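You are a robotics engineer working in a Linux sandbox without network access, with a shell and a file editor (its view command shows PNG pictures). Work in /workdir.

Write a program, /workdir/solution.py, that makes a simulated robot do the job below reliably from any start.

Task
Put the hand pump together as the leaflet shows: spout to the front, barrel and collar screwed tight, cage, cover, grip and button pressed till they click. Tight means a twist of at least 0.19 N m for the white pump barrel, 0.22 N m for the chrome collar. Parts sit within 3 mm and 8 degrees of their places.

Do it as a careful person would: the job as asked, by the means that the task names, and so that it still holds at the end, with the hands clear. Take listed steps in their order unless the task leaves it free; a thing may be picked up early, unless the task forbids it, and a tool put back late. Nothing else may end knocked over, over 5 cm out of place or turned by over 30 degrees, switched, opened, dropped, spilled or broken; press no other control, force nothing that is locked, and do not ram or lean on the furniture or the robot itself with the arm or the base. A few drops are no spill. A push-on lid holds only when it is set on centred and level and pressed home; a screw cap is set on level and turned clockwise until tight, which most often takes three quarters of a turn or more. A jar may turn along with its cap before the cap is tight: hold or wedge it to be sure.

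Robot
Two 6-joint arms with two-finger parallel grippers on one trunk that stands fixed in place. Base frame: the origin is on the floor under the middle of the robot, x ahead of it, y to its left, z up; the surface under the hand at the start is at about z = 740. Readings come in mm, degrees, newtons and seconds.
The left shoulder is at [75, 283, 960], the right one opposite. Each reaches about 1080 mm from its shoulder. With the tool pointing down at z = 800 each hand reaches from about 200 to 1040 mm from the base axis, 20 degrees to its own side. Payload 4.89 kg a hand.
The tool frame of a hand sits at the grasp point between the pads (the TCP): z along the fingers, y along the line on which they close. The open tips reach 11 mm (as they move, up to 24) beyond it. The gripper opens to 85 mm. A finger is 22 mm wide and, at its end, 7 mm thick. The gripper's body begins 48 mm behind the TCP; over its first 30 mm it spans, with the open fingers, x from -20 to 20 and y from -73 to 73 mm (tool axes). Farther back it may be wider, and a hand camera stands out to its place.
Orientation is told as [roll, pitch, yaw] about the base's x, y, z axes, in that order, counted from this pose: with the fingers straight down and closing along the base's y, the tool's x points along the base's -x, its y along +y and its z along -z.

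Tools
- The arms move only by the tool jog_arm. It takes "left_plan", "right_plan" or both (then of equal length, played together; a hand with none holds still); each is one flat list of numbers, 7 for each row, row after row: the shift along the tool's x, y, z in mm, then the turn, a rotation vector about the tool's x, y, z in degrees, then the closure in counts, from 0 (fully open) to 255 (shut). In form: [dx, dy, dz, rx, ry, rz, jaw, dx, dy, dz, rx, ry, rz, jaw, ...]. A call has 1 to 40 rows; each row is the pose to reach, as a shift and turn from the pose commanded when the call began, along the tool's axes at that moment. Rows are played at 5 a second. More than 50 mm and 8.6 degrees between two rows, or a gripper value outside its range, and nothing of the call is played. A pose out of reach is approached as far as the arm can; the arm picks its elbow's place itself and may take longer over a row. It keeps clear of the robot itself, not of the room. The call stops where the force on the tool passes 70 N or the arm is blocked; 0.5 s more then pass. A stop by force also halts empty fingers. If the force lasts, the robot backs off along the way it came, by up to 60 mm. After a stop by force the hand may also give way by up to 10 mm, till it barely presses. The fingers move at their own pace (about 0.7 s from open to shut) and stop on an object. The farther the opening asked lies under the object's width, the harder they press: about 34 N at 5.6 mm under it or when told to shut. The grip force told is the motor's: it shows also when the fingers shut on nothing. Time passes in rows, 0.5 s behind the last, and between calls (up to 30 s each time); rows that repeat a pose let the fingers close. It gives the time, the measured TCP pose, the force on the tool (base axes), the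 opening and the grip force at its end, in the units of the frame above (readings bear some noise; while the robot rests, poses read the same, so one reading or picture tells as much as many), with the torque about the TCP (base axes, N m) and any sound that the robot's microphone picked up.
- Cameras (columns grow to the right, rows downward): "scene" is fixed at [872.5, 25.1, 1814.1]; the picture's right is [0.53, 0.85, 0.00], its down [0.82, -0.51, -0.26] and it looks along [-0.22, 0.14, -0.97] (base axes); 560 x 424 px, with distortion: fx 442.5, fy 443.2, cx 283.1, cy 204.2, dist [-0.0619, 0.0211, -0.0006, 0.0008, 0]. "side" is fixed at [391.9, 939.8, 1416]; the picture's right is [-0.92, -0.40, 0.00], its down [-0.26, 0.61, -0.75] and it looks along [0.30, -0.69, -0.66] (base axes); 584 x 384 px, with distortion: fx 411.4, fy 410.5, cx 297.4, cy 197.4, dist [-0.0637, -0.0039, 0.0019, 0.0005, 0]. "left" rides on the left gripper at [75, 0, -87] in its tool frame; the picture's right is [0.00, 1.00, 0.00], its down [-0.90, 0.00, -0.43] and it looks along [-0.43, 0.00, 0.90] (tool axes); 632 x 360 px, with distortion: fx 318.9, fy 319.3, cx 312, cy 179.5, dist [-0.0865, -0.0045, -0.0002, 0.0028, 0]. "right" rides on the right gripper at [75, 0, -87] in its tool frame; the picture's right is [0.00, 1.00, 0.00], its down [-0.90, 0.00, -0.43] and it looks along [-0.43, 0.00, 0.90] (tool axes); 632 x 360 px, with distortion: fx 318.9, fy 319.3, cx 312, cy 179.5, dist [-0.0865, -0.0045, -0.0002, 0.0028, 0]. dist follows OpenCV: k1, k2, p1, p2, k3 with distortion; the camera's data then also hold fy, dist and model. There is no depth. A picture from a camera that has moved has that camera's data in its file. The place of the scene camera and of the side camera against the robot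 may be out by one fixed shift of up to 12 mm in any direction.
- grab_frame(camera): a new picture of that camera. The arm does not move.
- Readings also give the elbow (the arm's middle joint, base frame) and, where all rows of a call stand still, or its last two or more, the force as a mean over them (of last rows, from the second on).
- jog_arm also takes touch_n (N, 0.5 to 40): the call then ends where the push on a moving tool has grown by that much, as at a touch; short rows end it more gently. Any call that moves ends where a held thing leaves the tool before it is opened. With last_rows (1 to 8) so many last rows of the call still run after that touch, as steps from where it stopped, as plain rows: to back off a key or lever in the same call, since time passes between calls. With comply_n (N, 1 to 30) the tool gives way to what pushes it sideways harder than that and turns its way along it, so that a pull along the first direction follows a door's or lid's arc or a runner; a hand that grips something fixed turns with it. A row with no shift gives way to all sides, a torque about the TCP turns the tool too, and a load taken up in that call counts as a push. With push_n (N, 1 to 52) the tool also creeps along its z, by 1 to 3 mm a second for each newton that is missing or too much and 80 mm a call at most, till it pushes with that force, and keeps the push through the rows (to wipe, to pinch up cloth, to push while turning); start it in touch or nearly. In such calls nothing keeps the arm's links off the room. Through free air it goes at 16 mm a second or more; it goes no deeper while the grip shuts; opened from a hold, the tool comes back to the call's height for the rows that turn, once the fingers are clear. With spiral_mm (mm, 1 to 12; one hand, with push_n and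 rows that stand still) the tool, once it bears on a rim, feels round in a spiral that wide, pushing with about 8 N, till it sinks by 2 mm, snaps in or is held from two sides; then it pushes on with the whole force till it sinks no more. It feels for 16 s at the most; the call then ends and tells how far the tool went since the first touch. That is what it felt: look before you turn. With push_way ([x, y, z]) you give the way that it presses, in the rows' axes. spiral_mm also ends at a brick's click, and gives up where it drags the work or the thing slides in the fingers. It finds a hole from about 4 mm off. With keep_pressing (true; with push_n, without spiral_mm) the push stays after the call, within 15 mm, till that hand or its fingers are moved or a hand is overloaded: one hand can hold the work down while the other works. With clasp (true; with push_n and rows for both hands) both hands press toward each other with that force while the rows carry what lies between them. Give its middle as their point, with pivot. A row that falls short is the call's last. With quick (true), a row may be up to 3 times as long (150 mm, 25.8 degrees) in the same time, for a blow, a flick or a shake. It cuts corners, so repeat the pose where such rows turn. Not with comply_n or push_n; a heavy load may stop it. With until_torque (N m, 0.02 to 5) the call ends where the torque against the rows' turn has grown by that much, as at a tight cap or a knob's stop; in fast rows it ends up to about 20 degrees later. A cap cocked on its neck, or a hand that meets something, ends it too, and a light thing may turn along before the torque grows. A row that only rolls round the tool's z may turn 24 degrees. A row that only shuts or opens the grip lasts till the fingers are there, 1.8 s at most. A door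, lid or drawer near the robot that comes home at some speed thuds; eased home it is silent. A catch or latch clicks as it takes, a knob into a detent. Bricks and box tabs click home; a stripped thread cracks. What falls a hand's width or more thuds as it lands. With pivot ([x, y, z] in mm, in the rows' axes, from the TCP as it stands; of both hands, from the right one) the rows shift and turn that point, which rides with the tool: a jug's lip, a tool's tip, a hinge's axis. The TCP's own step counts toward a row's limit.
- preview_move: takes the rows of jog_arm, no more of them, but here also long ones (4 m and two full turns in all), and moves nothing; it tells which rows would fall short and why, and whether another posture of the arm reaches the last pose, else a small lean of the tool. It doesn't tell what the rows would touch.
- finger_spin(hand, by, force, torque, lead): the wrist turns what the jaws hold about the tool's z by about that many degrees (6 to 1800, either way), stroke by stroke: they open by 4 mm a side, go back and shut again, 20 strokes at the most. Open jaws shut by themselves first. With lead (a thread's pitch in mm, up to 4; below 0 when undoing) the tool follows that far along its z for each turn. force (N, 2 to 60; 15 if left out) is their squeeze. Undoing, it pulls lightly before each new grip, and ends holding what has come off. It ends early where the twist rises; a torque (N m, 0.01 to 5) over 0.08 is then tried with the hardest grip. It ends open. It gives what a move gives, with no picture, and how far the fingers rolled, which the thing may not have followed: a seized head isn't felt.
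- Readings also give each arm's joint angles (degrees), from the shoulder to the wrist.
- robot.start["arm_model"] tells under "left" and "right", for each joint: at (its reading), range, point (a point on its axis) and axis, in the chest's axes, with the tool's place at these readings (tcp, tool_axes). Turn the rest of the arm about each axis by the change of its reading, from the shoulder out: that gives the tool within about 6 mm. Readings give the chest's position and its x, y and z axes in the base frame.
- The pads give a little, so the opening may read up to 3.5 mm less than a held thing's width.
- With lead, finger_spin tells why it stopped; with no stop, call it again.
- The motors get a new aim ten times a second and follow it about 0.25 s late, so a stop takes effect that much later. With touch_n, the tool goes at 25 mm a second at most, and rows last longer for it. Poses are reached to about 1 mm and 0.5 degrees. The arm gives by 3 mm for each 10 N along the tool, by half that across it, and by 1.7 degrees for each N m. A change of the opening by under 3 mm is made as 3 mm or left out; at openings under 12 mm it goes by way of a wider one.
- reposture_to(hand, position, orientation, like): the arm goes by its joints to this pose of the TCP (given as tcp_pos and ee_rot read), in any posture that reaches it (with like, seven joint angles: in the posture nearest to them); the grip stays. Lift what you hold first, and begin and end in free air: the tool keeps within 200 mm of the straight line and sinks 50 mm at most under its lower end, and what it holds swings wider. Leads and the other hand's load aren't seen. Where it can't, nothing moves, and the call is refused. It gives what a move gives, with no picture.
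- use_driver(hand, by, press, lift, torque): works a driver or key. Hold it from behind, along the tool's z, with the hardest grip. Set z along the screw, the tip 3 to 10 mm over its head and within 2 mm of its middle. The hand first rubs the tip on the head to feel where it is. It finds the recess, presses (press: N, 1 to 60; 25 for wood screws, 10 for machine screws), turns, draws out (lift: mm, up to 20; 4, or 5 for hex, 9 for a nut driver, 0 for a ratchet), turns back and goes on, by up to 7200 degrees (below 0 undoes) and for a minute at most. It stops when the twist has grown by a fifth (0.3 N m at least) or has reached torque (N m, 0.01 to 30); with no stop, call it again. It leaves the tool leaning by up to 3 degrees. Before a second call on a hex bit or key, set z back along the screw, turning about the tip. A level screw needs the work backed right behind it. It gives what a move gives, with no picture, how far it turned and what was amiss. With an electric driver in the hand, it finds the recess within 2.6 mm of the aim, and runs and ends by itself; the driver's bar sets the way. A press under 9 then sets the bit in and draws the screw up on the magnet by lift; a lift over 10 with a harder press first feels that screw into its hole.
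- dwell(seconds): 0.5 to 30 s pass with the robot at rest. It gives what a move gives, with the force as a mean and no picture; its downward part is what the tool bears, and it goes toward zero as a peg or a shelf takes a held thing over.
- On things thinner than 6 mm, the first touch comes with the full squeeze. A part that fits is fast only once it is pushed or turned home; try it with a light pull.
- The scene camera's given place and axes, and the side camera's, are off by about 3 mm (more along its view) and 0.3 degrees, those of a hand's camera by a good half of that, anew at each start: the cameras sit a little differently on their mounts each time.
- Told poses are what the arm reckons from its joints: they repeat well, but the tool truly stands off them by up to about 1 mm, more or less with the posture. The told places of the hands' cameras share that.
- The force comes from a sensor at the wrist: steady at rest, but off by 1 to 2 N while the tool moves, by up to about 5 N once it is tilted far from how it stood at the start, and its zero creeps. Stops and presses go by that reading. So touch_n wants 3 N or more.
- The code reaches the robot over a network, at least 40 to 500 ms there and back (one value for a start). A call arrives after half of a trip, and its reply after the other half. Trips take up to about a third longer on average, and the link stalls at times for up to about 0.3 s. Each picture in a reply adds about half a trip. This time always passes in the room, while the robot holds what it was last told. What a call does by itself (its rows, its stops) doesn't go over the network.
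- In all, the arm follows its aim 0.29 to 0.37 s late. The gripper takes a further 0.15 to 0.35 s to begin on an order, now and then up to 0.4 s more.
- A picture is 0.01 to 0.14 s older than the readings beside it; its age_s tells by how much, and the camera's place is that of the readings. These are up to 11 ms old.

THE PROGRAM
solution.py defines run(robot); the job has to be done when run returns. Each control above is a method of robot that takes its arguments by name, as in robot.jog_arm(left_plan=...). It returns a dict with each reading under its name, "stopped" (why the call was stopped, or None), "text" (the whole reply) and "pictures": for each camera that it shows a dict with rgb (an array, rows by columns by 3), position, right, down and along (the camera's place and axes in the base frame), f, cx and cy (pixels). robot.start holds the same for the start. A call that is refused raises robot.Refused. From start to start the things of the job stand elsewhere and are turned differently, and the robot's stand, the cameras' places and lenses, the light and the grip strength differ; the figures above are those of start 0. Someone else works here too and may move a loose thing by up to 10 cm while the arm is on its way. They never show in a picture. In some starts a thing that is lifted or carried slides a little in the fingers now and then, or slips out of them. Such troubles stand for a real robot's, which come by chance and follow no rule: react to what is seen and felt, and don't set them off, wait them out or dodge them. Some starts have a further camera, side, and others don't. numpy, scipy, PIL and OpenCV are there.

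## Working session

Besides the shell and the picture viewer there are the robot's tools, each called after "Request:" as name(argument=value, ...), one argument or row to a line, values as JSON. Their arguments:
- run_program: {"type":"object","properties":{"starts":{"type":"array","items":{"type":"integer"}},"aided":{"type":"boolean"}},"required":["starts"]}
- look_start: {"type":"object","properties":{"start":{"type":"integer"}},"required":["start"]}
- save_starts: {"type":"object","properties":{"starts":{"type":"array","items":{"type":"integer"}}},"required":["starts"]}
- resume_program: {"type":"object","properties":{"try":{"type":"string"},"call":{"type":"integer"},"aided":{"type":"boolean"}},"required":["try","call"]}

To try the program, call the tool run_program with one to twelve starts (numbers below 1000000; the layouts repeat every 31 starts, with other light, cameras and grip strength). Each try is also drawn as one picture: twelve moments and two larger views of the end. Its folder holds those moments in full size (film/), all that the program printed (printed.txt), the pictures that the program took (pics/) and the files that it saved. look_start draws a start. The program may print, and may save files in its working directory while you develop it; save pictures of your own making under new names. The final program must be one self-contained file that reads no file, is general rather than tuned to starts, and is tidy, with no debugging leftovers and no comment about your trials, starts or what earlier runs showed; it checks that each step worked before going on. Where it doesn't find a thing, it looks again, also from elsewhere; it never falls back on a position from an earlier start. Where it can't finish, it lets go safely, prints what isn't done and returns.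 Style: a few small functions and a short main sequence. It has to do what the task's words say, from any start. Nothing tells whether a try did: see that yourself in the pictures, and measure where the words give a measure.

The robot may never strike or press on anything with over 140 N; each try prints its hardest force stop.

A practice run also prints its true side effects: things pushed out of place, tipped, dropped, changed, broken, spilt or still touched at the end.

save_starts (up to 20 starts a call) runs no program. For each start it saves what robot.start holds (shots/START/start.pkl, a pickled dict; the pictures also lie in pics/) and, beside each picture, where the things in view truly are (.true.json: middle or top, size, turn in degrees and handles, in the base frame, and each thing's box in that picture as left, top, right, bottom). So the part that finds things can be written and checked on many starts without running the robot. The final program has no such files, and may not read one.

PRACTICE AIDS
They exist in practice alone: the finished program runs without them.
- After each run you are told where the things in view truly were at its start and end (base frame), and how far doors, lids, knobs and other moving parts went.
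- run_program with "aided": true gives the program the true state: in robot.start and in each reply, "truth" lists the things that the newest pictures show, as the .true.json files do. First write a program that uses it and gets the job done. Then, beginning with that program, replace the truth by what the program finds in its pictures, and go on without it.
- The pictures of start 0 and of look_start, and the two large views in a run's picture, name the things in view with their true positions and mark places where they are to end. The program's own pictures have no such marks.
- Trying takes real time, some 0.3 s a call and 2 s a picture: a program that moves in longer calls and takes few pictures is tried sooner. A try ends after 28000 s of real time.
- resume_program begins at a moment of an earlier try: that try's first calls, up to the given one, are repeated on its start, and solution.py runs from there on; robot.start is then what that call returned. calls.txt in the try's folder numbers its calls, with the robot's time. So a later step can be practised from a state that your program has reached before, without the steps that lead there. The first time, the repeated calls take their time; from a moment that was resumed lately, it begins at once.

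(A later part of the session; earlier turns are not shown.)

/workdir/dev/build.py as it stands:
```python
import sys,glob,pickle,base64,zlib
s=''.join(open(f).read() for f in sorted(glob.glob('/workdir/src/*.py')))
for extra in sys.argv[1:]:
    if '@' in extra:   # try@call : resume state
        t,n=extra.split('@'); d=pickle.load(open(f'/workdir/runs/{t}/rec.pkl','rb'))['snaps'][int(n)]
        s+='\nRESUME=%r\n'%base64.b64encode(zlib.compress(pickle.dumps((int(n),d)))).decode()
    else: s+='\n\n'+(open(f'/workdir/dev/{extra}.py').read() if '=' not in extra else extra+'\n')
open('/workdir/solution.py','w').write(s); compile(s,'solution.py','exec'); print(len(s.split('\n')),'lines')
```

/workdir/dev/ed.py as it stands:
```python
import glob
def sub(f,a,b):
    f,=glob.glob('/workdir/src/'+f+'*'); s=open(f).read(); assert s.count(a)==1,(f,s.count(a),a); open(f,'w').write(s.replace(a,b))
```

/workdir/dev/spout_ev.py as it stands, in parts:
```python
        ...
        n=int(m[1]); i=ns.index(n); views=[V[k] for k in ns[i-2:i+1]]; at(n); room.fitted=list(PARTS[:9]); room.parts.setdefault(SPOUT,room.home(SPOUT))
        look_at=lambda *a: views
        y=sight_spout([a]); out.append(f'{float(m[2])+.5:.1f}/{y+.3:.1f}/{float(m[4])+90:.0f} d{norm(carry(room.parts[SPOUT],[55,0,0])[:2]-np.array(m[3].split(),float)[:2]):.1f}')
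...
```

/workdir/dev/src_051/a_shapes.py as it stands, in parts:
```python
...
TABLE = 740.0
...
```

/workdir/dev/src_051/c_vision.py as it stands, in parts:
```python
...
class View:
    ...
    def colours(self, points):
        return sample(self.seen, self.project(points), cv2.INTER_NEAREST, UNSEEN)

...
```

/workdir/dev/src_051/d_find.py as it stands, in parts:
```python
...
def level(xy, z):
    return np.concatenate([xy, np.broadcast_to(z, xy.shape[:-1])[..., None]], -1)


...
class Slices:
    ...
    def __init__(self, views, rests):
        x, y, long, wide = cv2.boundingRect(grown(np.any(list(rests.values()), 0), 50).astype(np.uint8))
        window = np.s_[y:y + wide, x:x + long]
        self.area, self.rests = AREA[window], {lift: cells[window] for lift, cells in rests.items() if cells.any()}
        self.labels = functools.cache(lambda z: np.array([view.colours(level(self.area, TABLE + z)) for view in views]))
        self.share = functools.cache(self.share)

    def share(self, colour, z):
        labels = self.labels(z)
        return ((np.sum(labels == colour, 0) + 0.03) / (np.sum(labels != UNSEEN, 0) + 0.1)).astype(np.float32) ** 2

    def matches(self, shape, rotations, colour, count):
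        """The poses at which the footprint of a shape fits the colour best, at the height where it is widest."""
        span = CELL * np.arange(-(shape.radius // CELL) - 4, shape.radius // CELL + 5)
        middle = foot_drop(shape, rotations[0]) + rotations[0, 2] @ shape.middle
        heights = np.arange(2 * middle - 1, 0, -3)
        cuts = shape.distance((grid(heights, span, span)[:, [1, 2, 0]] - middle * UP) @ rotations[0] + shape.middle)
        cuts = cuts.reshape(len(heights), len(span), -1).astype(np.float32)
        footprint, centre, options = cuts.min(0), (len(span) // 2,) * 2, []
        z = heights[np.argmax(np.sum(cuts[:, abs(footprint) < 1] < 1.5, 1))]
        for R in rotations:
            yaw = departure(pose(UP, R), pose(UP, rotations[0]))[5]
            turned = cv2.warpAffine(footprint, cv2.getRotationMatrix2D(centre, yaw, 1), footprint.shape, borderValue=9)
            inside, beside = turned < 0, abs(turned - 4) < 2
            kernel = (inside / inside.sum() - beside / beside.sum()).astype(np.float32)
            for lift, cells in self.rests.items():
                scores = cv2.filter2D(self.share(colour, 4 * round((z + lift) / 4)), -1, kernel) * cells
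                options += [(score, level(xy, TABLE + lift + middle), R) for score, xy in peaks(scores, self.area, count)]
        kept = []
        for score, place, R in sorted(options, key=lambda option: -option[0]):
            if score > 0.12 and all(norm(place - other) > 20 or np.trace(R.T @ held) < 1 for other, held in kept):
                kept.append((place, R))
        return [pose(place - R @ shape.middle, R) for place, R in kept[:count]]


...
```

```bash
cd /workdir; cat src/h_job.py src/z_main.py
```

```text
# ---------------------------------------------------------------- looking round

SURVEY = {"right": [(690, -100, 1080, 25.5), (690, -260, 1080, 25.5), (760, -260, 1060, 0), (760, -100, 1060, 0)],
          "left": [(690, y, 1080, 25.5) for y in (560, 400, 240, 80)] + [(725, 80, 1127, 0), (725, 240, 1127, 0)]}


def survey(arms, aside=0):
    """Looks over the whole table with both hand cameras and notes what stands where."""
    views = []
    for arm in arms[::-1]:
        own = []
        for x, y, z, pitch in SURVEY[arm.side]:
            R = about("y", pitch) @ DOWN
            arm.travel(arm.raised(pose([x, y + aside, z] - R @ CAMERA[:3, 3], R), 0, 0), OPEN)
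            own.append(arm.look())
        arm.camera.balance(own)
        views += own
    arms[0].room.study(views)
    return views


def sight_in(arm, shape, T, point):
    """Looks at a point of a thing from all round, which fixes both the thing's pose and the camera's place on the hand."""
    views = []
    for yaw, height in ((0, 75), (-70, 55), (-145, 85), (0, 125), (70, 85), (145, 55)):
        tools = pose(carry(T, point) + np.outer(height + np.arange(0, 80, 10), UP), about("z", yaw) @ DOWN)
        usable = (arm.reach(tools) > 0) & (arm.clearance(tools, OPEN, horizon=15) > 12)
        if usable.any():
            arm.travel(tools[usable.argmax()], OPEN)
            views.append(arm.look())
    if len(views) > 2:
        T, = calibrate([shape], [centre_camera(shape, T, views)], views, (4, 3, 2, 2, 2))
    if len(views) < 3 or edge_support(shape, T, views) < 0.3:
        raise Trouble(f"the {arm.side} camera can't be sighted in")
    return T


def get_bearings(arms):
    """Finds everything, and fixes the cameras' places and the pump's axis."""
    (left, right), room = arms, arms[0].room
    views = survey(arms)
    room.base = sight_in(left, BASE, room.base, 45 * UP)
    sight_in(right, BOARD, room.board, BOARD.corners.min(0) + 20 * UP)
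    room.study(views)


def look_at(arms, part, back, point=None):
    """Three views of the place where a part was last seen."""
    point = carry(arms[0].room.parts[part], part.shape.middle if point is None else point)
    for arm in sorted(arms, key=lambda arm: norm(point[:2] - arm.pan[:2]) - 150 * arm.sign - 1e3 * arm.sign * (point[2] > 820)):
        views = []
        while len(views) < 3 and (T := vantage(arm, point, part, views, back)) is not None:
            arm.travel(T, OPEN)
            views.append(arm.look())
        if views:
            return views
    raise Trouble(f"no camera gets near the {part.name}")


def locate(arms, part):
    """Finds a loose part afresh: where it was, then farther round, then on the whole table."""
    room = arms[0].room
    for aside in (0, 0, 60, -50, 30, -25):
        if part not in room.parts:
            survey(arms, aside)
        if part in room.parts:
            views = look_at(arms, part, 70)
            if room.inspect(part, views):
                room.review(views)
                return views
            views += look_at(arms, part, 170)
            region = room.around(part, 160)
            del room.parts[part]
            room.parts.update(room.search([part], views, region, 4))
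    raise Lost(f"the {part.name} is nowhere to be seen")


def sight_spout(arms):
    """Measures how the spout is turned on the barrel, and where its valve seat is."""
    room = arms[0].room
    views = look_at(arms, SPOUT, 70, [SPOUT_SEAT, 0, 36])
    hiding = [(part.shape, room.parts[part]) for part in room.fitted if part is not SPOUT]
    starts = room.home(SPOUT) @ pose([0, 0, 0], about("z", np.arange(-21, 21.1, 3)))
    fits = [fit(SPOUT.shape, T, views, (1, 1, 0.5, 0.01, 0.01, 3), hiding=hiding) for T in starts]
    T = max(fits, key=lambda T: edge_support(SPOUT.shape, T, views, hiding))
    room.parts[SPOUT] = fit(Shape(SPOUT.shape.bodies[1]), T, views, (1, 1, 0.3, 0.01, 0.01, 0.01), (2, 2), hiding=hiding)
    return departure(T, room.home(SPOUT))[5]


# ---------------------------------------------------------------- handling

def pick(arm, part, grasp, there, views):
    """Takes a part and lifts it; views are those that showed where it lies."""
    room, T = arm.room, arm.room.parts[part]
    room.failed_grasps.append(T @ grasp)
    arm.travel(backed(T @ grasp, HOVER), opening_for(part))
    if views:
        views = [arm.look()] + [view for view in views if view.camera is arm.camera]
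        T = fit(part.shape, T, views, (2, 2, 0.01, 0.01, 0.01, 2), (4, 3, 2, 2))
        if edge_support(part.shape, T, views[:1]) < 0.32:
            raise Trouble(f"the {part.name} is no longer where it was")
    goal = T @ grasp
    arm.slide(backed(goal, 25))
    arm.feel(shifted(goal, -2 * part.thin * UP), 1.5 + 2.5 * part.thin, 4, 9)
    if norm(arm.tool[:3, 3] - goal[:3, 3]) > 3.5:
        raise Trouble(f"the fingers met something on their way to the {part.name}")
    if part is SEAL:  # a soft grip needs the finger tips clear of the ground
        arm.slide(shifted(goal, (arm.tool[2, 3] - goal[2, 3] + 2.1) * UP))
    arm.take(max(part.width - 8, 0))
    if not arm.holds or not -2.5 - 9 * (part is SEAL) < arm.width - part.width < 2.5:
        raise Trouble(f"the fingers did not get the {part.name}")
    off = departure(np.linalg.inv(arm.tool) @ T, np.linalg.inv(grasp)) * [part is not GASKET, 0, 1, 0, 1, 1]
    arm.load = part, nudge(np.linalg.inv(there), off, np.linalg.inv(there)[:3, 3])
    if not room.threaded(part):
        arm.slide(shifted(arm.aim, LIFT * UP))
    room.failed_grasps.clear()


def check_hold(arm):
    """Looks whether the part has slid in the fingers, and notes how it lies in them now. The gasket swings in its pinch."""
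    (part, held), view = arm.load, arm.look()
    T = arm.tool @ held
    if part is GASKET:
        axes = T[:3, :3]
        slides, spread = grid(np.arange(-7.5, 8, 2.5), [0], (-2, 0, 2)) @ axes.T, (2, 0.7, 1, 4, 4, 0.1)
    else:
        across = unit(np.cross(arm.tool[:3, 1], UP))
        axes = np.c_[across, arm.tool[:3, 1], np.cross(across, arm.tool[:3, 1])]
        slides, spread = np.outer((0, 3, 6, 9), -UP), (0.3, 0.3, 1.5, 0.5, 3, 1)
    fits = [fit(part.shape, shifted(T, slid), [view], spread, (5, 4, 3, 2), axes) for slid in slides]
    scores = [edge_support(part.shape, U, [view]) - 0.006 * norm(slid) * (part is not GASKET) for slid, U in zip(slides, fits)]
    U = fits[np.argmax(scores)]
    if max(scores) > 0.3 and norm(carry(U, part.shape.corners) - carry(T, part.shape.corners)).max() > 2 * (part is not GASKET):
        arm.load = part, np.linalg.inv(arm.tool) @ U


def tool_for(arm, place):
    return place @ np.linalg.inv(arm.load[1])


def release(arm):
    part, held = arm.load
    arm.room.parts[part], arm.load = arm.tool @ held, None
    arm.grip(opening_for(part) - 3)
    arm.slide(backed(arm.aim, HOVER - 10))


def set_down(arm, place):
    arm.travel(tool_for(arm, shifted(place, LIFT * UP)))
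    check_hold(arm)
    arm.slide(tool_for(arm, shifted(place, 14 * UP)))
    arm.feel(tool_for(arm, shifted(place, -4 * UP)), 6, 4, 9)
    arm.room.laid[arm.load[0]] = place
    release(arm)


def landing(room, part):
    """The pose at which a part is let go. The gasket, held by its wall, is hooked over the barrel's top."""
    if part is not GASKET:
        return room.home(part)
    T = shifted(room.home(part), (room.entry(part) + 1 - room.home(part)[2, 3]) * UP)
    return nudge(T, np.r_[0, 0, 0, 6 * T[:3, 0]], carry(T, [0, GASKET_WALL, 0]))


def fetch(arms, part):
    """Gets a part into the left hand, upright; if it lies amiss or too far off, it is moved first."""
    left, room = arms[0], arms[0].room
    for _ in range(6):
        views = [] if room.standoff(part) < np.inf else locate(arms, part)
        if tilt(room.parts[part]) < 1:
            way = plan(left, part, fitting_grasps(part), landing(room, part)[None], 0)[1]
            if way:
                return pick(left, part, *way[:2], views)
        move(arms, part, views)
    raise Trouble(f"the {part.name} can't be brought upright")


def make_room(arms):
    """Moves the parts aside that the growing pump would hem in."""
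    room = arms[0].room
    for part in PARTS[PARTS.index(GASKET):]:
        if part in room.parts and room.crowded(carry(room.parts[part], part.shape.middle)[:2]):
            move(arms, part, locate(arms, part))


def move(arms, part, views):
    """Puts a part on a free spot: upright in the left arm's reach, or a step nearer to that."""
    best = (-np.inf, None, None)
    for option in plan_move(arms, part):
        best = max(best, option, key=lambda o: o[0])
        if best[0] > 0:
            break
    if best[1] is None:
        raise Trouble(f"there is no way to take the {part.name}")
    _, arm, (grasp, there, place) = best
    pick(arm, part, grasp, there, views)
    set_down(arm, place)


# ---------------------------------------------------------------- fitting

SEATED = 2.4  # mm by which a part that is home may be felt off its height
TIGHT = 0.28  # N m that a screwed part must be felt to bear
GIVE = 0.6  # mm by which arm and fingers give for each newton of a push


def seat(arm, part):
    """Lowers the held part onto the pump as far as it goes; where it meets a rim, it tries a little aside."""
    room = arm.room
    place = landing(room, part)
    over = room.entry(part) - place[2, 3] + 5 * (part is GASKET)
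    arm.travel(tool_for(arm, shifted(place, (over + 22) * UP)))
    check_hold(arm)
    for radius, way in [(0, 0), *itertools.product((1.4, 2.8), (0, 180, 60, 240, 120, 300))]:
        goal = tool_for(arm, shifted(place, about("z", float(way))[:, 0] * radius))
        arm.slide(shifted(goal, (over + 5) * UP))
        arm.feel(shifted(goal, -4 * UP), 4 + part.proud)
        if (arm.tool @ arm.load[1])[2, 3] < room.home(part)[2, 3] + part.proud:
            return
        arm.slide(shifted(goal, (over + 8) * UP), touch=15)
        if arm.stopped:
            return
    raise Trouble(f"the {part.name} does not go on")


def from_above(T, height, opening, yaw=0.0):
    """The tool pose that has the finger tips at a height on the axis of a pose."""
    return pose(T[:3, 3] + (height + tip_reach(opening)) * UP, about("z", yaw) @ DOWN)


def screw(arm, part, by):
    """Turns a part on its thread by some degrees at most, lets go of it, and tells whether it got tight."""
    arm.room.parts[part], arm.load = arm.room.home(part), None
    arm.order(arm.robot.finger_spin, hand=arm.side, by=by, force=30, torque=0.45, lead=2)
    arm.aim, arm.opening, tight = arm.tool, arm.width, "rose to the torque" in arm.stopped
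    arm.slide(backed(arm.aim, HOVER - 10))
    return tight


def reach_round(arm, part):
    """Lowers the open fingers round a part that sits on its thread."""
    grasp = from_above(arm.room.home(part), part.tips, part.width)
    arm.travel(backed(grasp, HOVER), opening_for(part) + 6)
    arm.feel(grasp, 2, step=9)
    if norm(arm.tool[:3, 3] - grasp[:3, 3]) > 4:
        raise Trouble(f"the fingers do not get round the {part.name}")


def draw_up(arm, part):
    """Turns a part on in small steps until the wrist feels its twist, and tells the most that it felt."""
    zero, most = arm.twist, 0
    arm.grip(part.width - 14)
    for _ in range(40):
        arm.play((arm.aim @ pose([0, 0, 0], about("z", 0.7)))[None])
        most = max(most, abs(arm.twist - zero))
        if most > part.twist:
            break
    arm.grip(opening_for(part) + 6)
    arm.slide(backed(arm.aim, HOVER - 10))
    return most


def tighten(arm, part):
    """Screws a part down and measures that it is tight. The barrel gets the greater twist, as it has to bear the collar's."""
    reach_round(arm, part)
    if not screw(arm, part, 720):
        raise Trouble(f"the {part.name} does not screw down")
    reach_round(arm, part)
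    twist = draw_up(arm, part)
    if twist < TIGHT:
        raise Trouble(f"the {part.name} does not get tight")
    print(f"The {part.name} is tight at {twist:.2f} N m.")


def centre_gasket(arm):
    """Shuts the fingers round the barrel's top from two sides, so that a gasket which hangs there drops down."""
    home, height = arm.room.home(BARREL), BARREL.shape.height
    for yaw in (0.0, 90.0):
        arm.travel(from_above(home, height + 20, OPEN, yaw), OPEN)
        arm.feel(from_above(home, height - 6, OPEN, yaw), 2, step=9)
        arm.grip(55)
        arm.grip(OPEN)


def press(arm, part, yaw):
    """Pushes on a part with the finger tips, until it clicks if it should, and tells how high it then stands."""
    home = arm.room.home(part)
    down = from_above(home, part.top, part.straddle, yaw)
    start = max(arm.room.entry(part) - home[2, 3] + 3, 12) if part.straddle else 12
    arm.travel(shifted(down, (start + 12) * UP), part.straddle)
    arm.slide(shifted(down, start * UP))
    arm.feel(shifted(down, -5 * UP), 6.5, 7)
    for force in (22, 36, 50) if part.clicks else () if part.twist or part is GASKET else (15,):
        height = arm.tool[2, 3] - down[2, 3]
        if -SEATED < height < part.proud and (not arm.room.latched(part) if part.clicks else height > 1.5):
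            arm.play(np.array([arm.aim] * 8), push_n=force)
            arm.slide(shifted(arm.aim, (GIVE * force + 5) * UP))
            arm.feel(shifted(down, -5 * UP), 6.5, 7)
    height = arm.tool[2, 3] - down[2, 3]
    if part.straddle:
        if arm.squeeze > 1.5:  # the part stands askew between the fingers
            height = max(height, 2 * SEATED)
        arm.grip(part.straddle + 10)
    arm.slide(shifted(down, (start + 12) * UP))
    return height


def push_home(arm, part):
    """Pushes a part down, a ring that hangs askew from several sides, and notes where it then is."""
    room, home = arm.room, arm.room.home(part)
    room.parts[part] = home
    if part is GASKET:
        centre_gasket(arm)
    for yaw in (0.0, 45.0, -45.0, 90.0) if part.thin else (0.0,):
        height = press(arm, part, yaw)
        if height < SEATED:
            break
    room.parts[part] = shifted(home, height * UP)
    if height < -SEATED:
        room.drop(part)


def install(arms, part):
    """Fits one part and checks that it is home. One that was left on the pump is felt for first."""
    left, room = arms[0], arms[0].room
    if room.standoff(part) < np.inf:
        push_home(left, part)
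    if room.standoff(part) > SEATED:
        fetch(arms, part)
        if not room.threaded(part):
            seat(left, part)
        if part.twist:
            screw(left, part, 980)
        else:
            release(left)
        push_home(left, part)
    if room.standoff(part) > SEATED:
        raise Trouble(f"the {part.name} is not on its seat")
    if part.clicks and not left.clicked:
        raise Trouble(f"the {part.name} has not clicked")
    room.parts[part], left.clicked = room.home(part), False
    room.fitted.append(part)


def true_spout(arms):
    """Turns the spout back to the front if the collar has dragged it along."""
    left, room = arms[0], arms[0].room
    for tolerance in (1, 1.2, 2, 3):
        if abs(sight_spout(arms)) < tolerance:
            return
        grasps = pose([82, 0, 14 + tip_reach(20)], about("z", [0.0, 180]) @ DOWN)
        grasp = grasps[np.argmax(ease(left, SPOUT, room.parts[SPOUT] @ grasps, 34))]
        left.travel(backed(room.parts[SPOUT] @ grasp, HOVER), 34)
        left.feel(room.parts[SPOUT] @ grasp, 2)
        left.grip(18)
        left.slide(room.home(SPOUT) @ grasp)
        left.grip(34)
        left.slide(backed(left.aim, HOVER))
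    raise Trouble("the spout does not point to the front")


def recover(arm):
    """Gets a hand away from where it is, and sets down what it holds."""
    if arm.load:
        part, held = arm.load
        arm.slide(shifted(arm.aim, HOVER * UP))
        spots = arm.room.spots(part, [arm])
        if not len(spots):
            raise Trouble(f"there is no free place for the {part.name}")
        places, worth = next(resting_places(part, spots, True, arm.pan))
        load, arm.load = arm.load, None
        worth = worth + ease(arm, part, places @ np.linalg.inv(held), opening_for(part))
        arm.load = load
        set_down(arm, places[worth.argmax()])
    elif arm.clearance(arm.aim[None], arm.width, horizon=16)[0] < 15:
        arm.grip(min(max(arm.opening, arm.width) + 8, OPEN))
        arm.slide(backed(arm.aim, HOVER - 10))


def persist(arms, step, *what):
    """Tries a step again after trouble, a few times."""
    for left in range(9, -1, -1):
        try:
            return step(*what)
        except Trouble as trouble:
            print(trouble)
            for arm in arms:
                with contextlib.suppress(Trouble):
                    recover(arm)
            if not left:
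                raise


def run(robot):
    room = Room()
    left, right = arms = [Arm(robot, side, room) for side in ("left", "right")]
    left.other, right.other = right, left
    try:
        persist(arms, get_bearings, arms)
        persist(arms, make_room, arms)
        for part in PARTS:
            if part is VALVE:
                persist(arms, sight_spout, arms)
            persist(arms, install, arms, part)
            if part is COLLAR:
                persist(arms, true_spout, arms)
            if part.twist:
                persist(arms, tighten, left, part)
        print("The pump is put together." if room.latched(BUTTON) else "All parts are on, but a catch has come out again.")
    except (Trouble, Lost) as trouble:
        print(f"Stopped: {trouble}. Not done:", ", ".join(part.name for part in PARTS if part not in room.fitted))
    for arm in arms:
        with contextlib.suppress(Trouble):
            arm.travel(arm.rest)
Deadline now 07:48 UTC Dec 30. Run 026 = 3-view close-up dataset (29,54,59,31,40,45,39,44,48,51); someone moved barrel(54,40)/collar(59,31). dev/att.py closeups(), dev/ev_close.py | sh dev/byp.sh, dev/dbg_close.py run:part
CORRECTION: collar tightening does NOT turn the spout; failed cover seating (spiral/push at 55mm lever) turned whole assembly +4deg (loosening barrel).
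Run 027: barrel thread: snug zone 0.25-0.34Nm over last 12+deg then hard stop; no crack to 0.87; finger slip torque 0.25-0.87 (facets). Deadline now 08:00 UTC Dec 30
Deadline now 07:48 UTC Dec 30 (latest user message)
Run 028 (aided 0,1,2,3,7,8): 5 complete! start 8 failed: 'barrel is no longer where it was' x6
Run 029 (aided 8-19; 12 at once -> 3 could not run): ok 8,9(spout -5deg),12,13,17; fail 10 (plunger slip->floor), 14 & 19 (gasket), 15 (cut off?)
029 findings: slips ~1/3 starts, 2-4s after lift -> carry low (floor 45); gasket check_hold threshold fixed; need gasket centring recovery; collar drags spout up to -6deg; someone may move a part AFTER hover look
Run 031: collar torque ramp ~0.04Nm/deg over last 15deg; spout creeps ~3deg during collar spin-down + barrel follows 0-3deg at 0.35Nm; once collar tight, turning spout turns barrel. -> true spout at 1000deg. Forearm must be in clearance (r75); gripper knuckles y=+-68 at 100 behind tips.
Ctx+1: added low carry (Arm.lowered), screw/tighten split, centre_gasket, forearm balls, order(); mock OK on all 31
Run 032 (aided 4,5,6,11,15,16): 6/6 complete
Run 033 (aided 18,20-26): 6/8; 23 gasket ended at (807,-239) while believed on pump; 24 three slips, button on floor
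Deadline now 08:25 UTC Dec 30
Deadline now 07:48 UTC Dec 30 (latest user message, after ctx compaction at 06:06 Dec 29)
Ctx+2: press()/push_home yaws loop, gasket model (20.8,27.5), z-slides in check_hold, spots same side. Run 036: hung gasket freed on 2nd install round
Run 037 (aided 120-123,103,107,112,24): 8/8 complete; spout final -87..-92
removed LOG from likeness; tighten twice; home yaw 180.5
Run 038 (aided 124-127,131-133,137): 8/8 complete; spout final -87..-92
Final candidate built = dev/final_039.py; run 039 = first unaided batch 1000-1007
```

```bash
cd /workdir; sed -i 's/        look_at=lambda \*a: views/        import lib; lib.look_at=lambda *a: views/' dev/spout_ev.py; cd dev; timeout 550 python3 spout_ev.py 1 2>&1 | tail -30
```

```text
043_start1015  -0.3/-0.3/-1 d0.3  -0.4/-0.4/-1 d0.2
043_start1018  -0.4/-0.4/-1 d0.2  -0.7/-0.7/-1 d0.1
043_start103  -2.2/-2.1/-2 d0.1  0.1/0.1/0 d0.1  -0.1/-0.4/0 d0.3
043_start112  -2.9/-2.9/-3 d0.1  0.7/0.8/1 d0.1  0.6/0.7/1 d0.1
043_start120  -2.1/-2.3/-2 d0.2  -0.1/-0.3/0 d0.1  -0.5/-0.6/-1 d0.0
043_start13  -0.6/-0.7/0 d0.1  -0.1/0.1/0 d0.2  0.1/-0.1/0 d0.1
043_start131  -1.1/-1.1/-1 d0.1  0.3/0.2/1 d0.1  0.1/0.1/1 d0.2
043_start22  -0.9/-1.5/-1 d0.6  0.7/0.4/1 d0.2  0.4/0.2/0 d0.1
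044_start10  -1.5/-1.3/-1 d0.2  0.2/0.1/0 d0.1  -0.1/-0.1/0 d0.1
044_start107  -2.9/-2.9/-3 d0.1  -0.1/-0.1/0 d0.0  -0.1/-0.1/0 d0.2
044_start14  -3.4/-3.3/-4 d0.2  0.4/0.4/1 d0.1  -1.0/-0.2/0 d0.8
044_start23  -0.2/-0.1/0 d0.2  -0.6/-0.5/-1 d0.1
044_start24  -1.7/-1.6/-1 d0.2  -0.5/-0.5/0 d0.1  -0.6/-0.5/0 d0.2
044_start25  -1.3/-1.6/-1 d0.2  0.6/0.3/1 d0.2  0.7/0.6/1 d0.1
044_start5  -0.7/-1.1/-1 d0.3  0.3/0.1/1 d0.2  0.4/0.5/0 d0.1
044_start6  -1.0/-1.0/-1 d0.1  0.7/0.8/1 d0.0  0.5/0.6/1 d0.1
```

```bash
cd /workdir; cat dev/mkrooms.py; cat dev/par.sh; cat dev/mock.py | head -60; cat dev/debug.py; cat dev/brief.sh
```

```text
import sys; sys.path[:0]=['/workdir/dev']
from lib import *
for s in (range(int(sys.argv[1]),31,2) if len(sys.argv)==2 else map(int,sys.argv[2:])):
    t0=time.time(); views,T=survey_views(s); room=Room(); room.furnish(views); views=[room.hide(v) for v in views]
    for count in (3,6):
        todo=[p for p in PARTS if p not in room.parts]
        if todo: room.parts.update(room.search(todo,views,room.table,count))
    out=[]
    for p in PARTS:
        t=T[p.name]
        if p not in room.parts: out.append(p.name+' MISSING'); continue
        U=room.parts[p]; e=carry(U,p.shape.middle)-t['centre']; tl=tilt(U)
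        if norm(e)>5 or (abs(tl-t['tilt'])>30 and p is not BALL): out.append(f"{p.name} e{norm(e):.0f} t{tl:.0f}/{t['tilt']}")
    print(s,round(time.time()-t0),*out,sep=' | ',flush=True)
    pickle.dump(dict(base=room.base,leaflet=room.leaflet,table=room.table,tops=room.tops,fixtures=[([b.corners if isinstance(b,Hull) else (b.inner,b.outer,b.low,b.high) for b in sh.bodies],U) for sh,U in room.fixtures],parts={p.name:U for p,U in room.parts.items()},truth=T),open(f'/workdir/dev/rooms/full{s}.pkl','wb'))
#!/bin/bash
export OMP_NUM_THREADS=1 OPENBLAS_NUM_THREADS=1
python3 "$@" 0 > /tmp/o0 2>&1 & python3 "$@" 1 > /tmp/o1 2>&1; wait; cat /tmp/o0 /tmp/o1 > /tmp/o; grep -v '^#' /tmp/o | sort -n -u | cut -c1-330
import resource
exec(open('/workdir/dev/mocklib.py').read())
for s in (range(int(sys.argv[1]),31,2) if len(sys.argv)==2 else map(int,sys.argv[2:])):
    t0=time.time(); room,robot,arms=setup(s)
    out=[]; LOGS.clear(); make_room(arms); out+=["EARLY:"+",".join(LOGS)]*bool(LOGS)
    for p in PARTS:
        LOGS.clear(); T0=room.parts[p]
        try:
            install(arms,p)
            if p.twist: tighten(arms[0],p)
        except Trouble as e:
            LOGS.append(f'!!{e} in {[f.name for f in traceback.extract_tb(e.__traceback__)][2:-2]} {T0[:3,3]} t{tilt(T0):.0f}'); room.parts[p]=room.home(p); room.fitted.append(p)
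            for a in arms: a.load=None; a.aim=a.tool=robot.T[a.side]=a.rest.copy(); robot.hold[a.side]=0
        if len(LOGS)>1 or '!!' in LOGS[0]: out.append(p.name+':'+','.join(x for x in LOGS if x!="l0/0"))
    print(s,f'{robot.t:.0f}s cpu{time.time()-t0:.0f} mem{resource.getrusage(0).ru_maxrss>>10}',*out,flush=True)
import pickle, time, traceback, base64, zlib
np.set_printoptions(precision=1, suppress=True, linewidth=200)
_NAMES = {'blue valve ball':'ball','black gasket':'gasket','chrome spout':'spout','green outlet valve':'valve','orange plunger':'plunger','grey guide bush':'bush','red rod seal':'seal','yellow ball cage':'cage','white pump barrel':'barrel','chrome valve cover':'cover','chrome collar':'collar','black ribbed grip':'grip','grey grip button':'button'}
_S = dict(n=0, t=0.0, truth={}, views=[], snaps={}, last='')
_log = open('log.txt', 'w')
def _say(*a):
    print(f"[{_S['n']} {_S['t']:.0f}s]", *a, file=_log, flush=True)
class _Spy:
    def __init__(s, robot):
        s.robot, s.start, s.Refused = robot, robot.start, robot.Refused
        s.note(robot.start)
    def note(s, r):
        _S['t'] = r.get('t', _S['t'])
        for t in r.get('truth') or []:
            _S['truth'][_NAMES.get(t['name'], t['name'])] = t
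    def __getattr__(s, name):
        def call(**kw):
            _S['n'] += 1; _S['last'] = name
            try: r = getattr(s.robot, name)(**kw)
            except s.Refused as e:
                _say('REFUSED', name, e, kw); raise
            s.note(r)
            if name == 'grab_frame':
                _S['pic'] = dict(r['pictures'][kw['camera']]); _S['pic']['rgb'] = cv2.imencode('.png', _S['pic']['rgb'])[1]
            else:
                side = kw.get('hand') or ('left' if 'left_plan' in kw else 'right')
                opts = {k: v for k, v in kw.items() if 'plan' not in k and k != 'hand'}
                extra = [l for l in r['text'].split('\n') if any(w in l for w in ('heard', 'reach', 'spiral', 'sank', 'felt', 'rolled'))]
                _say('     .', name[:3], side[0], len(kw.get(side + '_plan', [])) // 7, opts or '', np.array(r[side + '_tcp_pos']), np.array(r[side + '_ee_rot']), 'F', np.array(r[side + '_contact_force']), 'w', r[side + '_grip_width'], r[side + '_grasp_force'], 'tz', r[side + '_ft_torque'][2], (r['stopped'] or '')[:110], *extra)
            return r
        return call
def _err(part, T):
    t = _S['truth'].get(part.name)
    c = carry(T, part.shape.middle)
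    return f"{part.name} at {c} tilt {tilt(T):.1f}" + (f" err {c - t['centre']} true tilt {t['tilt']}" if t else '')
def _state(arms):
    room = arms[0].room
    return dict(board=room.board, base=room.base, leaflet=room.leaflet, table=room.table, tops=room.tops,
                fixtures=[([b.corners if isinstance(b, Hull) else (b.inner, b.outer, b.low, b.high) for b in sh.bodies], U) for sh, U in room.fixtures],
                parts={p.name: U for p, U in room.parts.items()}, fitted=[p.name for p in room.fitted],
                arms=[dict(mount=a.camera.mount, tint=a.camera.tint, aim=a.aim, opening=a.opening, load=a.load and (a.load[0].name, a.load[1])) for a in arms])
def _restore(arms, d):
    room = arms[0].room; P = {p.name: p for p in PARTS}
    room.board = d.get('board')
    room.base, room.leaflet, room.table, room.tops = d['base'], d['leaflet'], d['table'], d['tops']
    room.fixtures = [(Shape(*[Tube(*b) if isinstance(b, tuple) else Hull(b) for b in bs]), U) for bs, U in d['fixtures']]
    room.parts = {P[k]: U for k, U in d['parts'].items()}; room.fitted = [P[k] for k in d['fitted']]; room.catches = sum(p.clicks for p in room.fitted)
    for a, e in zip(arms, d['arms']):
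        a.camera.mount, a.camera.tint, a.aim, a.opening = e['mount'], e['tint'], e['aim'], e['opening']
        a.load = e['load'] and (P[e['load'][0]], e['load'][1])
def _wrap(name, before=None, after=None):
    if name not in globals(): return
    f = globals()[name]
    def g(*a, **k):
        if before: before(*a, **k)
        try: r = f(*a, **k)
        except (Trouble, Lost) as e:
            if not hasattr(e, 'told'):
                e.told = True; _say('!! TROUBLE', e, [x.name for x in traceback.extract_tb(e.__traceback__) if x.name != 'g'])
            raise
        if after: after(r, *a, **k)
        return r
    globals()[name] = g
def _look(self, _f=Arm.look):
    v = _f(self)
    _S['views'].append(dict(n=_S['n'], pic=_S['pic'], side=self.side, tool=self.tool, width=self.width, mount=self.camera.mount, tint=self.camera.tint, truth=dict(_S['truth']),
                            parts={p.name: U for p, U in self.room.parts.items()}, load=self.load and (self.load[0].name, self.load[1]), by=[x.name for x in traceback.extract_stack() if x.name != 'g'][-2]))
    return v
Arm.look = _look
def _snap(arms, part):
    _S['snaps'][_S['n']] = _state(arms); _say('==== INSTALL', part.name, 'last', _S['last']); _dump()
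def _dump():
    pickle.dump(dict(views=_S['views'], snaps=_S['snaps']), open('rec.pkl', 'wb'))
_wrap('install', _snap)
_wrap('survey', None, lambda r, arms, *a: _say('survey found', len(arms[0].room.parts)))
_wrap('get_bearings', None, lambda r, arms, *a: (_say('bearings', *['\n      ' + _err(p, T) for p, T in arms[0].room.parts.items()]), _S['snaps'].update({_S['n']: _state(arms)})))
_wrap('sight_in', None, lambda r, arm, *a: _say('axis', arm.side, r[:3, 3].round(2).tolist(), 'yaw %.2f' % departure(r, np.eye(4))[5], 'mount', departure(arm.camera.mount, CAMERA).round(2).tolist()))
_wrap('locate', None, lambda r, arms, part, *a: _say('located', _err(part, arms[0].room.parts[part])))
_wrap('examine', None, lambda r, part, *a: _say('  examine %.2f' % r[0], _err(part, r[1])))
_wrap('sight_spout', None, lambda r, arms: _say('spout yaw %.1f' % r, 'seat', carry(arms[0].room.parts[SPOUT], [SPOUT_SEAT, 0, 0]), _S['truth'].get('spout', {}).get('yaw')))
_wrap('make_room'); _wrap('fetch'); _wrap('move')
def _review(self, views, _f=Room.review):
    old = dict(self.parts); _f(self, views)
    for p, T in self.parts.items():
        if T is not old.get(p): _say('REVIEW moved', _err(p, T))
Room.review = _review
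_wrap('pick', lambda arm, part, grasp, *a: _say('pick', arm.side, part.name, 'lean %.0f tool tilt %.0f' % (180 - tilt(grasp), 180 - tilt(arm.room.parts[part] @ grasp)), grasp[:3, 3]))
_wrap('check_hold', lambda arm, *a: _S.update(held=arm.load[1]), lambda r, arm, *a: _say('  hold', _err(arm.load[0], arm.tool @ arm.load[1]), 'changed', departure(arm.load[1], _S['held'])))
_wrap('set_down', lambda arm, place: _say('set_down', arm.side, place[:3, 3], 'tilt %.0f' % tilt(place)))
_wrap('seat', lambda arm, part: _say('seat', part.name), lambda r, arm, part: _say('seated', part.name, arm.load and departure(arm.tool @ arm.load[1], arm.room.home(part))[:3]))
_wrap('tighten', lambda arm, part: _say('tighten', part.name))
_wrap('push_home', None, lambda r, arm, part: _say('PUSHED', part.name, '%.1f' % arm.room.standoff(part), 'clicked', arm.clicked))
_wrap('recover', lambda arm: _say('recover', arm.side))
RESUME = None
ONLY = None
_run = run
def run(robot):
    robot = _Spy(robot)
    try:
        if RESUME:
            n, d = pickle.loads(zlib.decompress(base64.b64decode(RESUME))); _S['n'] = n
            globals()['get_bearings'] = lambda arms: _restore(arms, d)
            if d['fitted']: globals()['make_room'] = lambda arms: None
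            globals()['install'] = (lambda f: lambda arms, part: None if part in arms[0].room.fitted else f(arms, part))(install)
        if ONLY:
            def stop(arms, part, f=install):
                if PARTS.index(part) > [p.name for p in PARTS].index(ONLY): raise SystemExit
                f(arms, part)
            globals()['install'] = stop
        _run(robot)
    except SystemExit:
        pass
    except BaseException:
        _say(traceback.format_exc()); raise
    finally:
        _say('END cpu', round(time.process_time())); _dump()
#!/bin/sh
# brief.sh RUNPREFIX : key lines
for d in runs/$1*; do echo "== $d"; grep -E 'TROUBLE|REVIEW|REFUSED|Traceback|Error|survey found|spout yaw|END' $d/log.txt | cut -c1-170; echo "   pushed:" $(grep PUSHED $d/log.txt | awk '{printf "%s:%s%s ", $4,$5,($7=="True"?"c":"")}'); done
```

```bash
cd /workdir; python3 - <<'E'
import sys; sys.path[:0]=['dev']
from ed import sub
sub('d_','''        self.labels = functools.cache(lambda z: np.array([view.colours(level(self.area, TABLE + z)) for view in views]))
        self.share = functools.cache(self.share)

    def share(self, colour, z):
        labels = self.labels(z)
''','''        self.views, self.labels = views, {}

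    def share(self, colour, z):
        if z not in self.labels:
            self.labels[z] = np.array([view.colours(level(self.area, TABLE + z)) for view in self.views])
        labels = self.labels[z]
''')
sub('d_','''        z = heights[np.argmax(np.sum(cuts[:, abs(footprint) < 1] < 1.5, 1))]
''','''        z = heights[np.argmax(np.sum(cuts[:, abs(footprint) < 1] < 1.5, 1))]
        shares = {lift: self.share(colour, 4 * round((z + lift) / 4)) for lift in self.rests}
''')
sub('d_','cv2.filter2D(self.share(colour, 4 * round((z + lift) / 4)), -1, kernel)','cv2.filter2D(shares[lift], -1, kernel)')
E
OMP_NUM_THREADS=1 timeout 550 python3 dev/mem.py; cp -r dev/rooms dev/rooms_bak
```

```text
views 164
0 13 rss 180 peak 270 12
1 13 rss 183 peak 270 10
2 13 rss 181 peak 270 11
ball 183 270
cage 183 270
barrel 183 270
gasket 183 270
spout 184 270
plunger 184 270
```

```bash
cd /workdir; timeout 570 bash dev/par.sh dev/mkrooms.py
```

```text
0 | 14 | cover MISSING
1 | 14
2 | 12
3 | 12
4 | 13 | button e8 t173/25
5 | 13
6 | 13
7 | 14
8 | 14
9 | 14 | plunger e6 t95/95 | cover e2 t7/89
10 | 14
11 | 14
12 | 13 | valve e2 t176/0
13 | 13
14 | 14 | cover e6 t6/21
15 | 14
16 | 14 | valve e6 t5/0 | button e4 t175/0
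17 | 15
18 | 13
19 | 13
20 | 11 | bush e2 t178/27 | cover e2 t4/90
21 | 12 | plunger e7 t1/0
22 | 13
23 | 13 | button e7 t3/28
24 | 13 | ball e5 t0/0
25 | 15
26 | 13
27 | 13 | bush e6 t4/22
28 | 12
29 | 13 | button e6 t169/28
30 | 13
```

```bash
cd /workdir; rm -rf dev/rooms; mv dev/rooms_bak dev/rooms; python3 dev/build.py; cp solution.py dev/final_052.py; cp -r src dev/src_052; grep -n -E "open\(|pickle|truth|LOG|print\(" solution.py; python3 -m pyflakes solution.py 2>&1 | head
```

```text
1742 lines
1599:    print(f"The {part.name} is tight at {twist:.2f} N m.")
1713:            print(trouble)
1736:        print("The pump is put together." if room.latched(BUTTON) else "All parts are on, but a catch has come out again.")
1738:        print(f"Stopped: {trouble}. Not done:", ", ".join(part.name for part in PARTS if part not in room.fitted))
python3.13: No module named pyflakes
```

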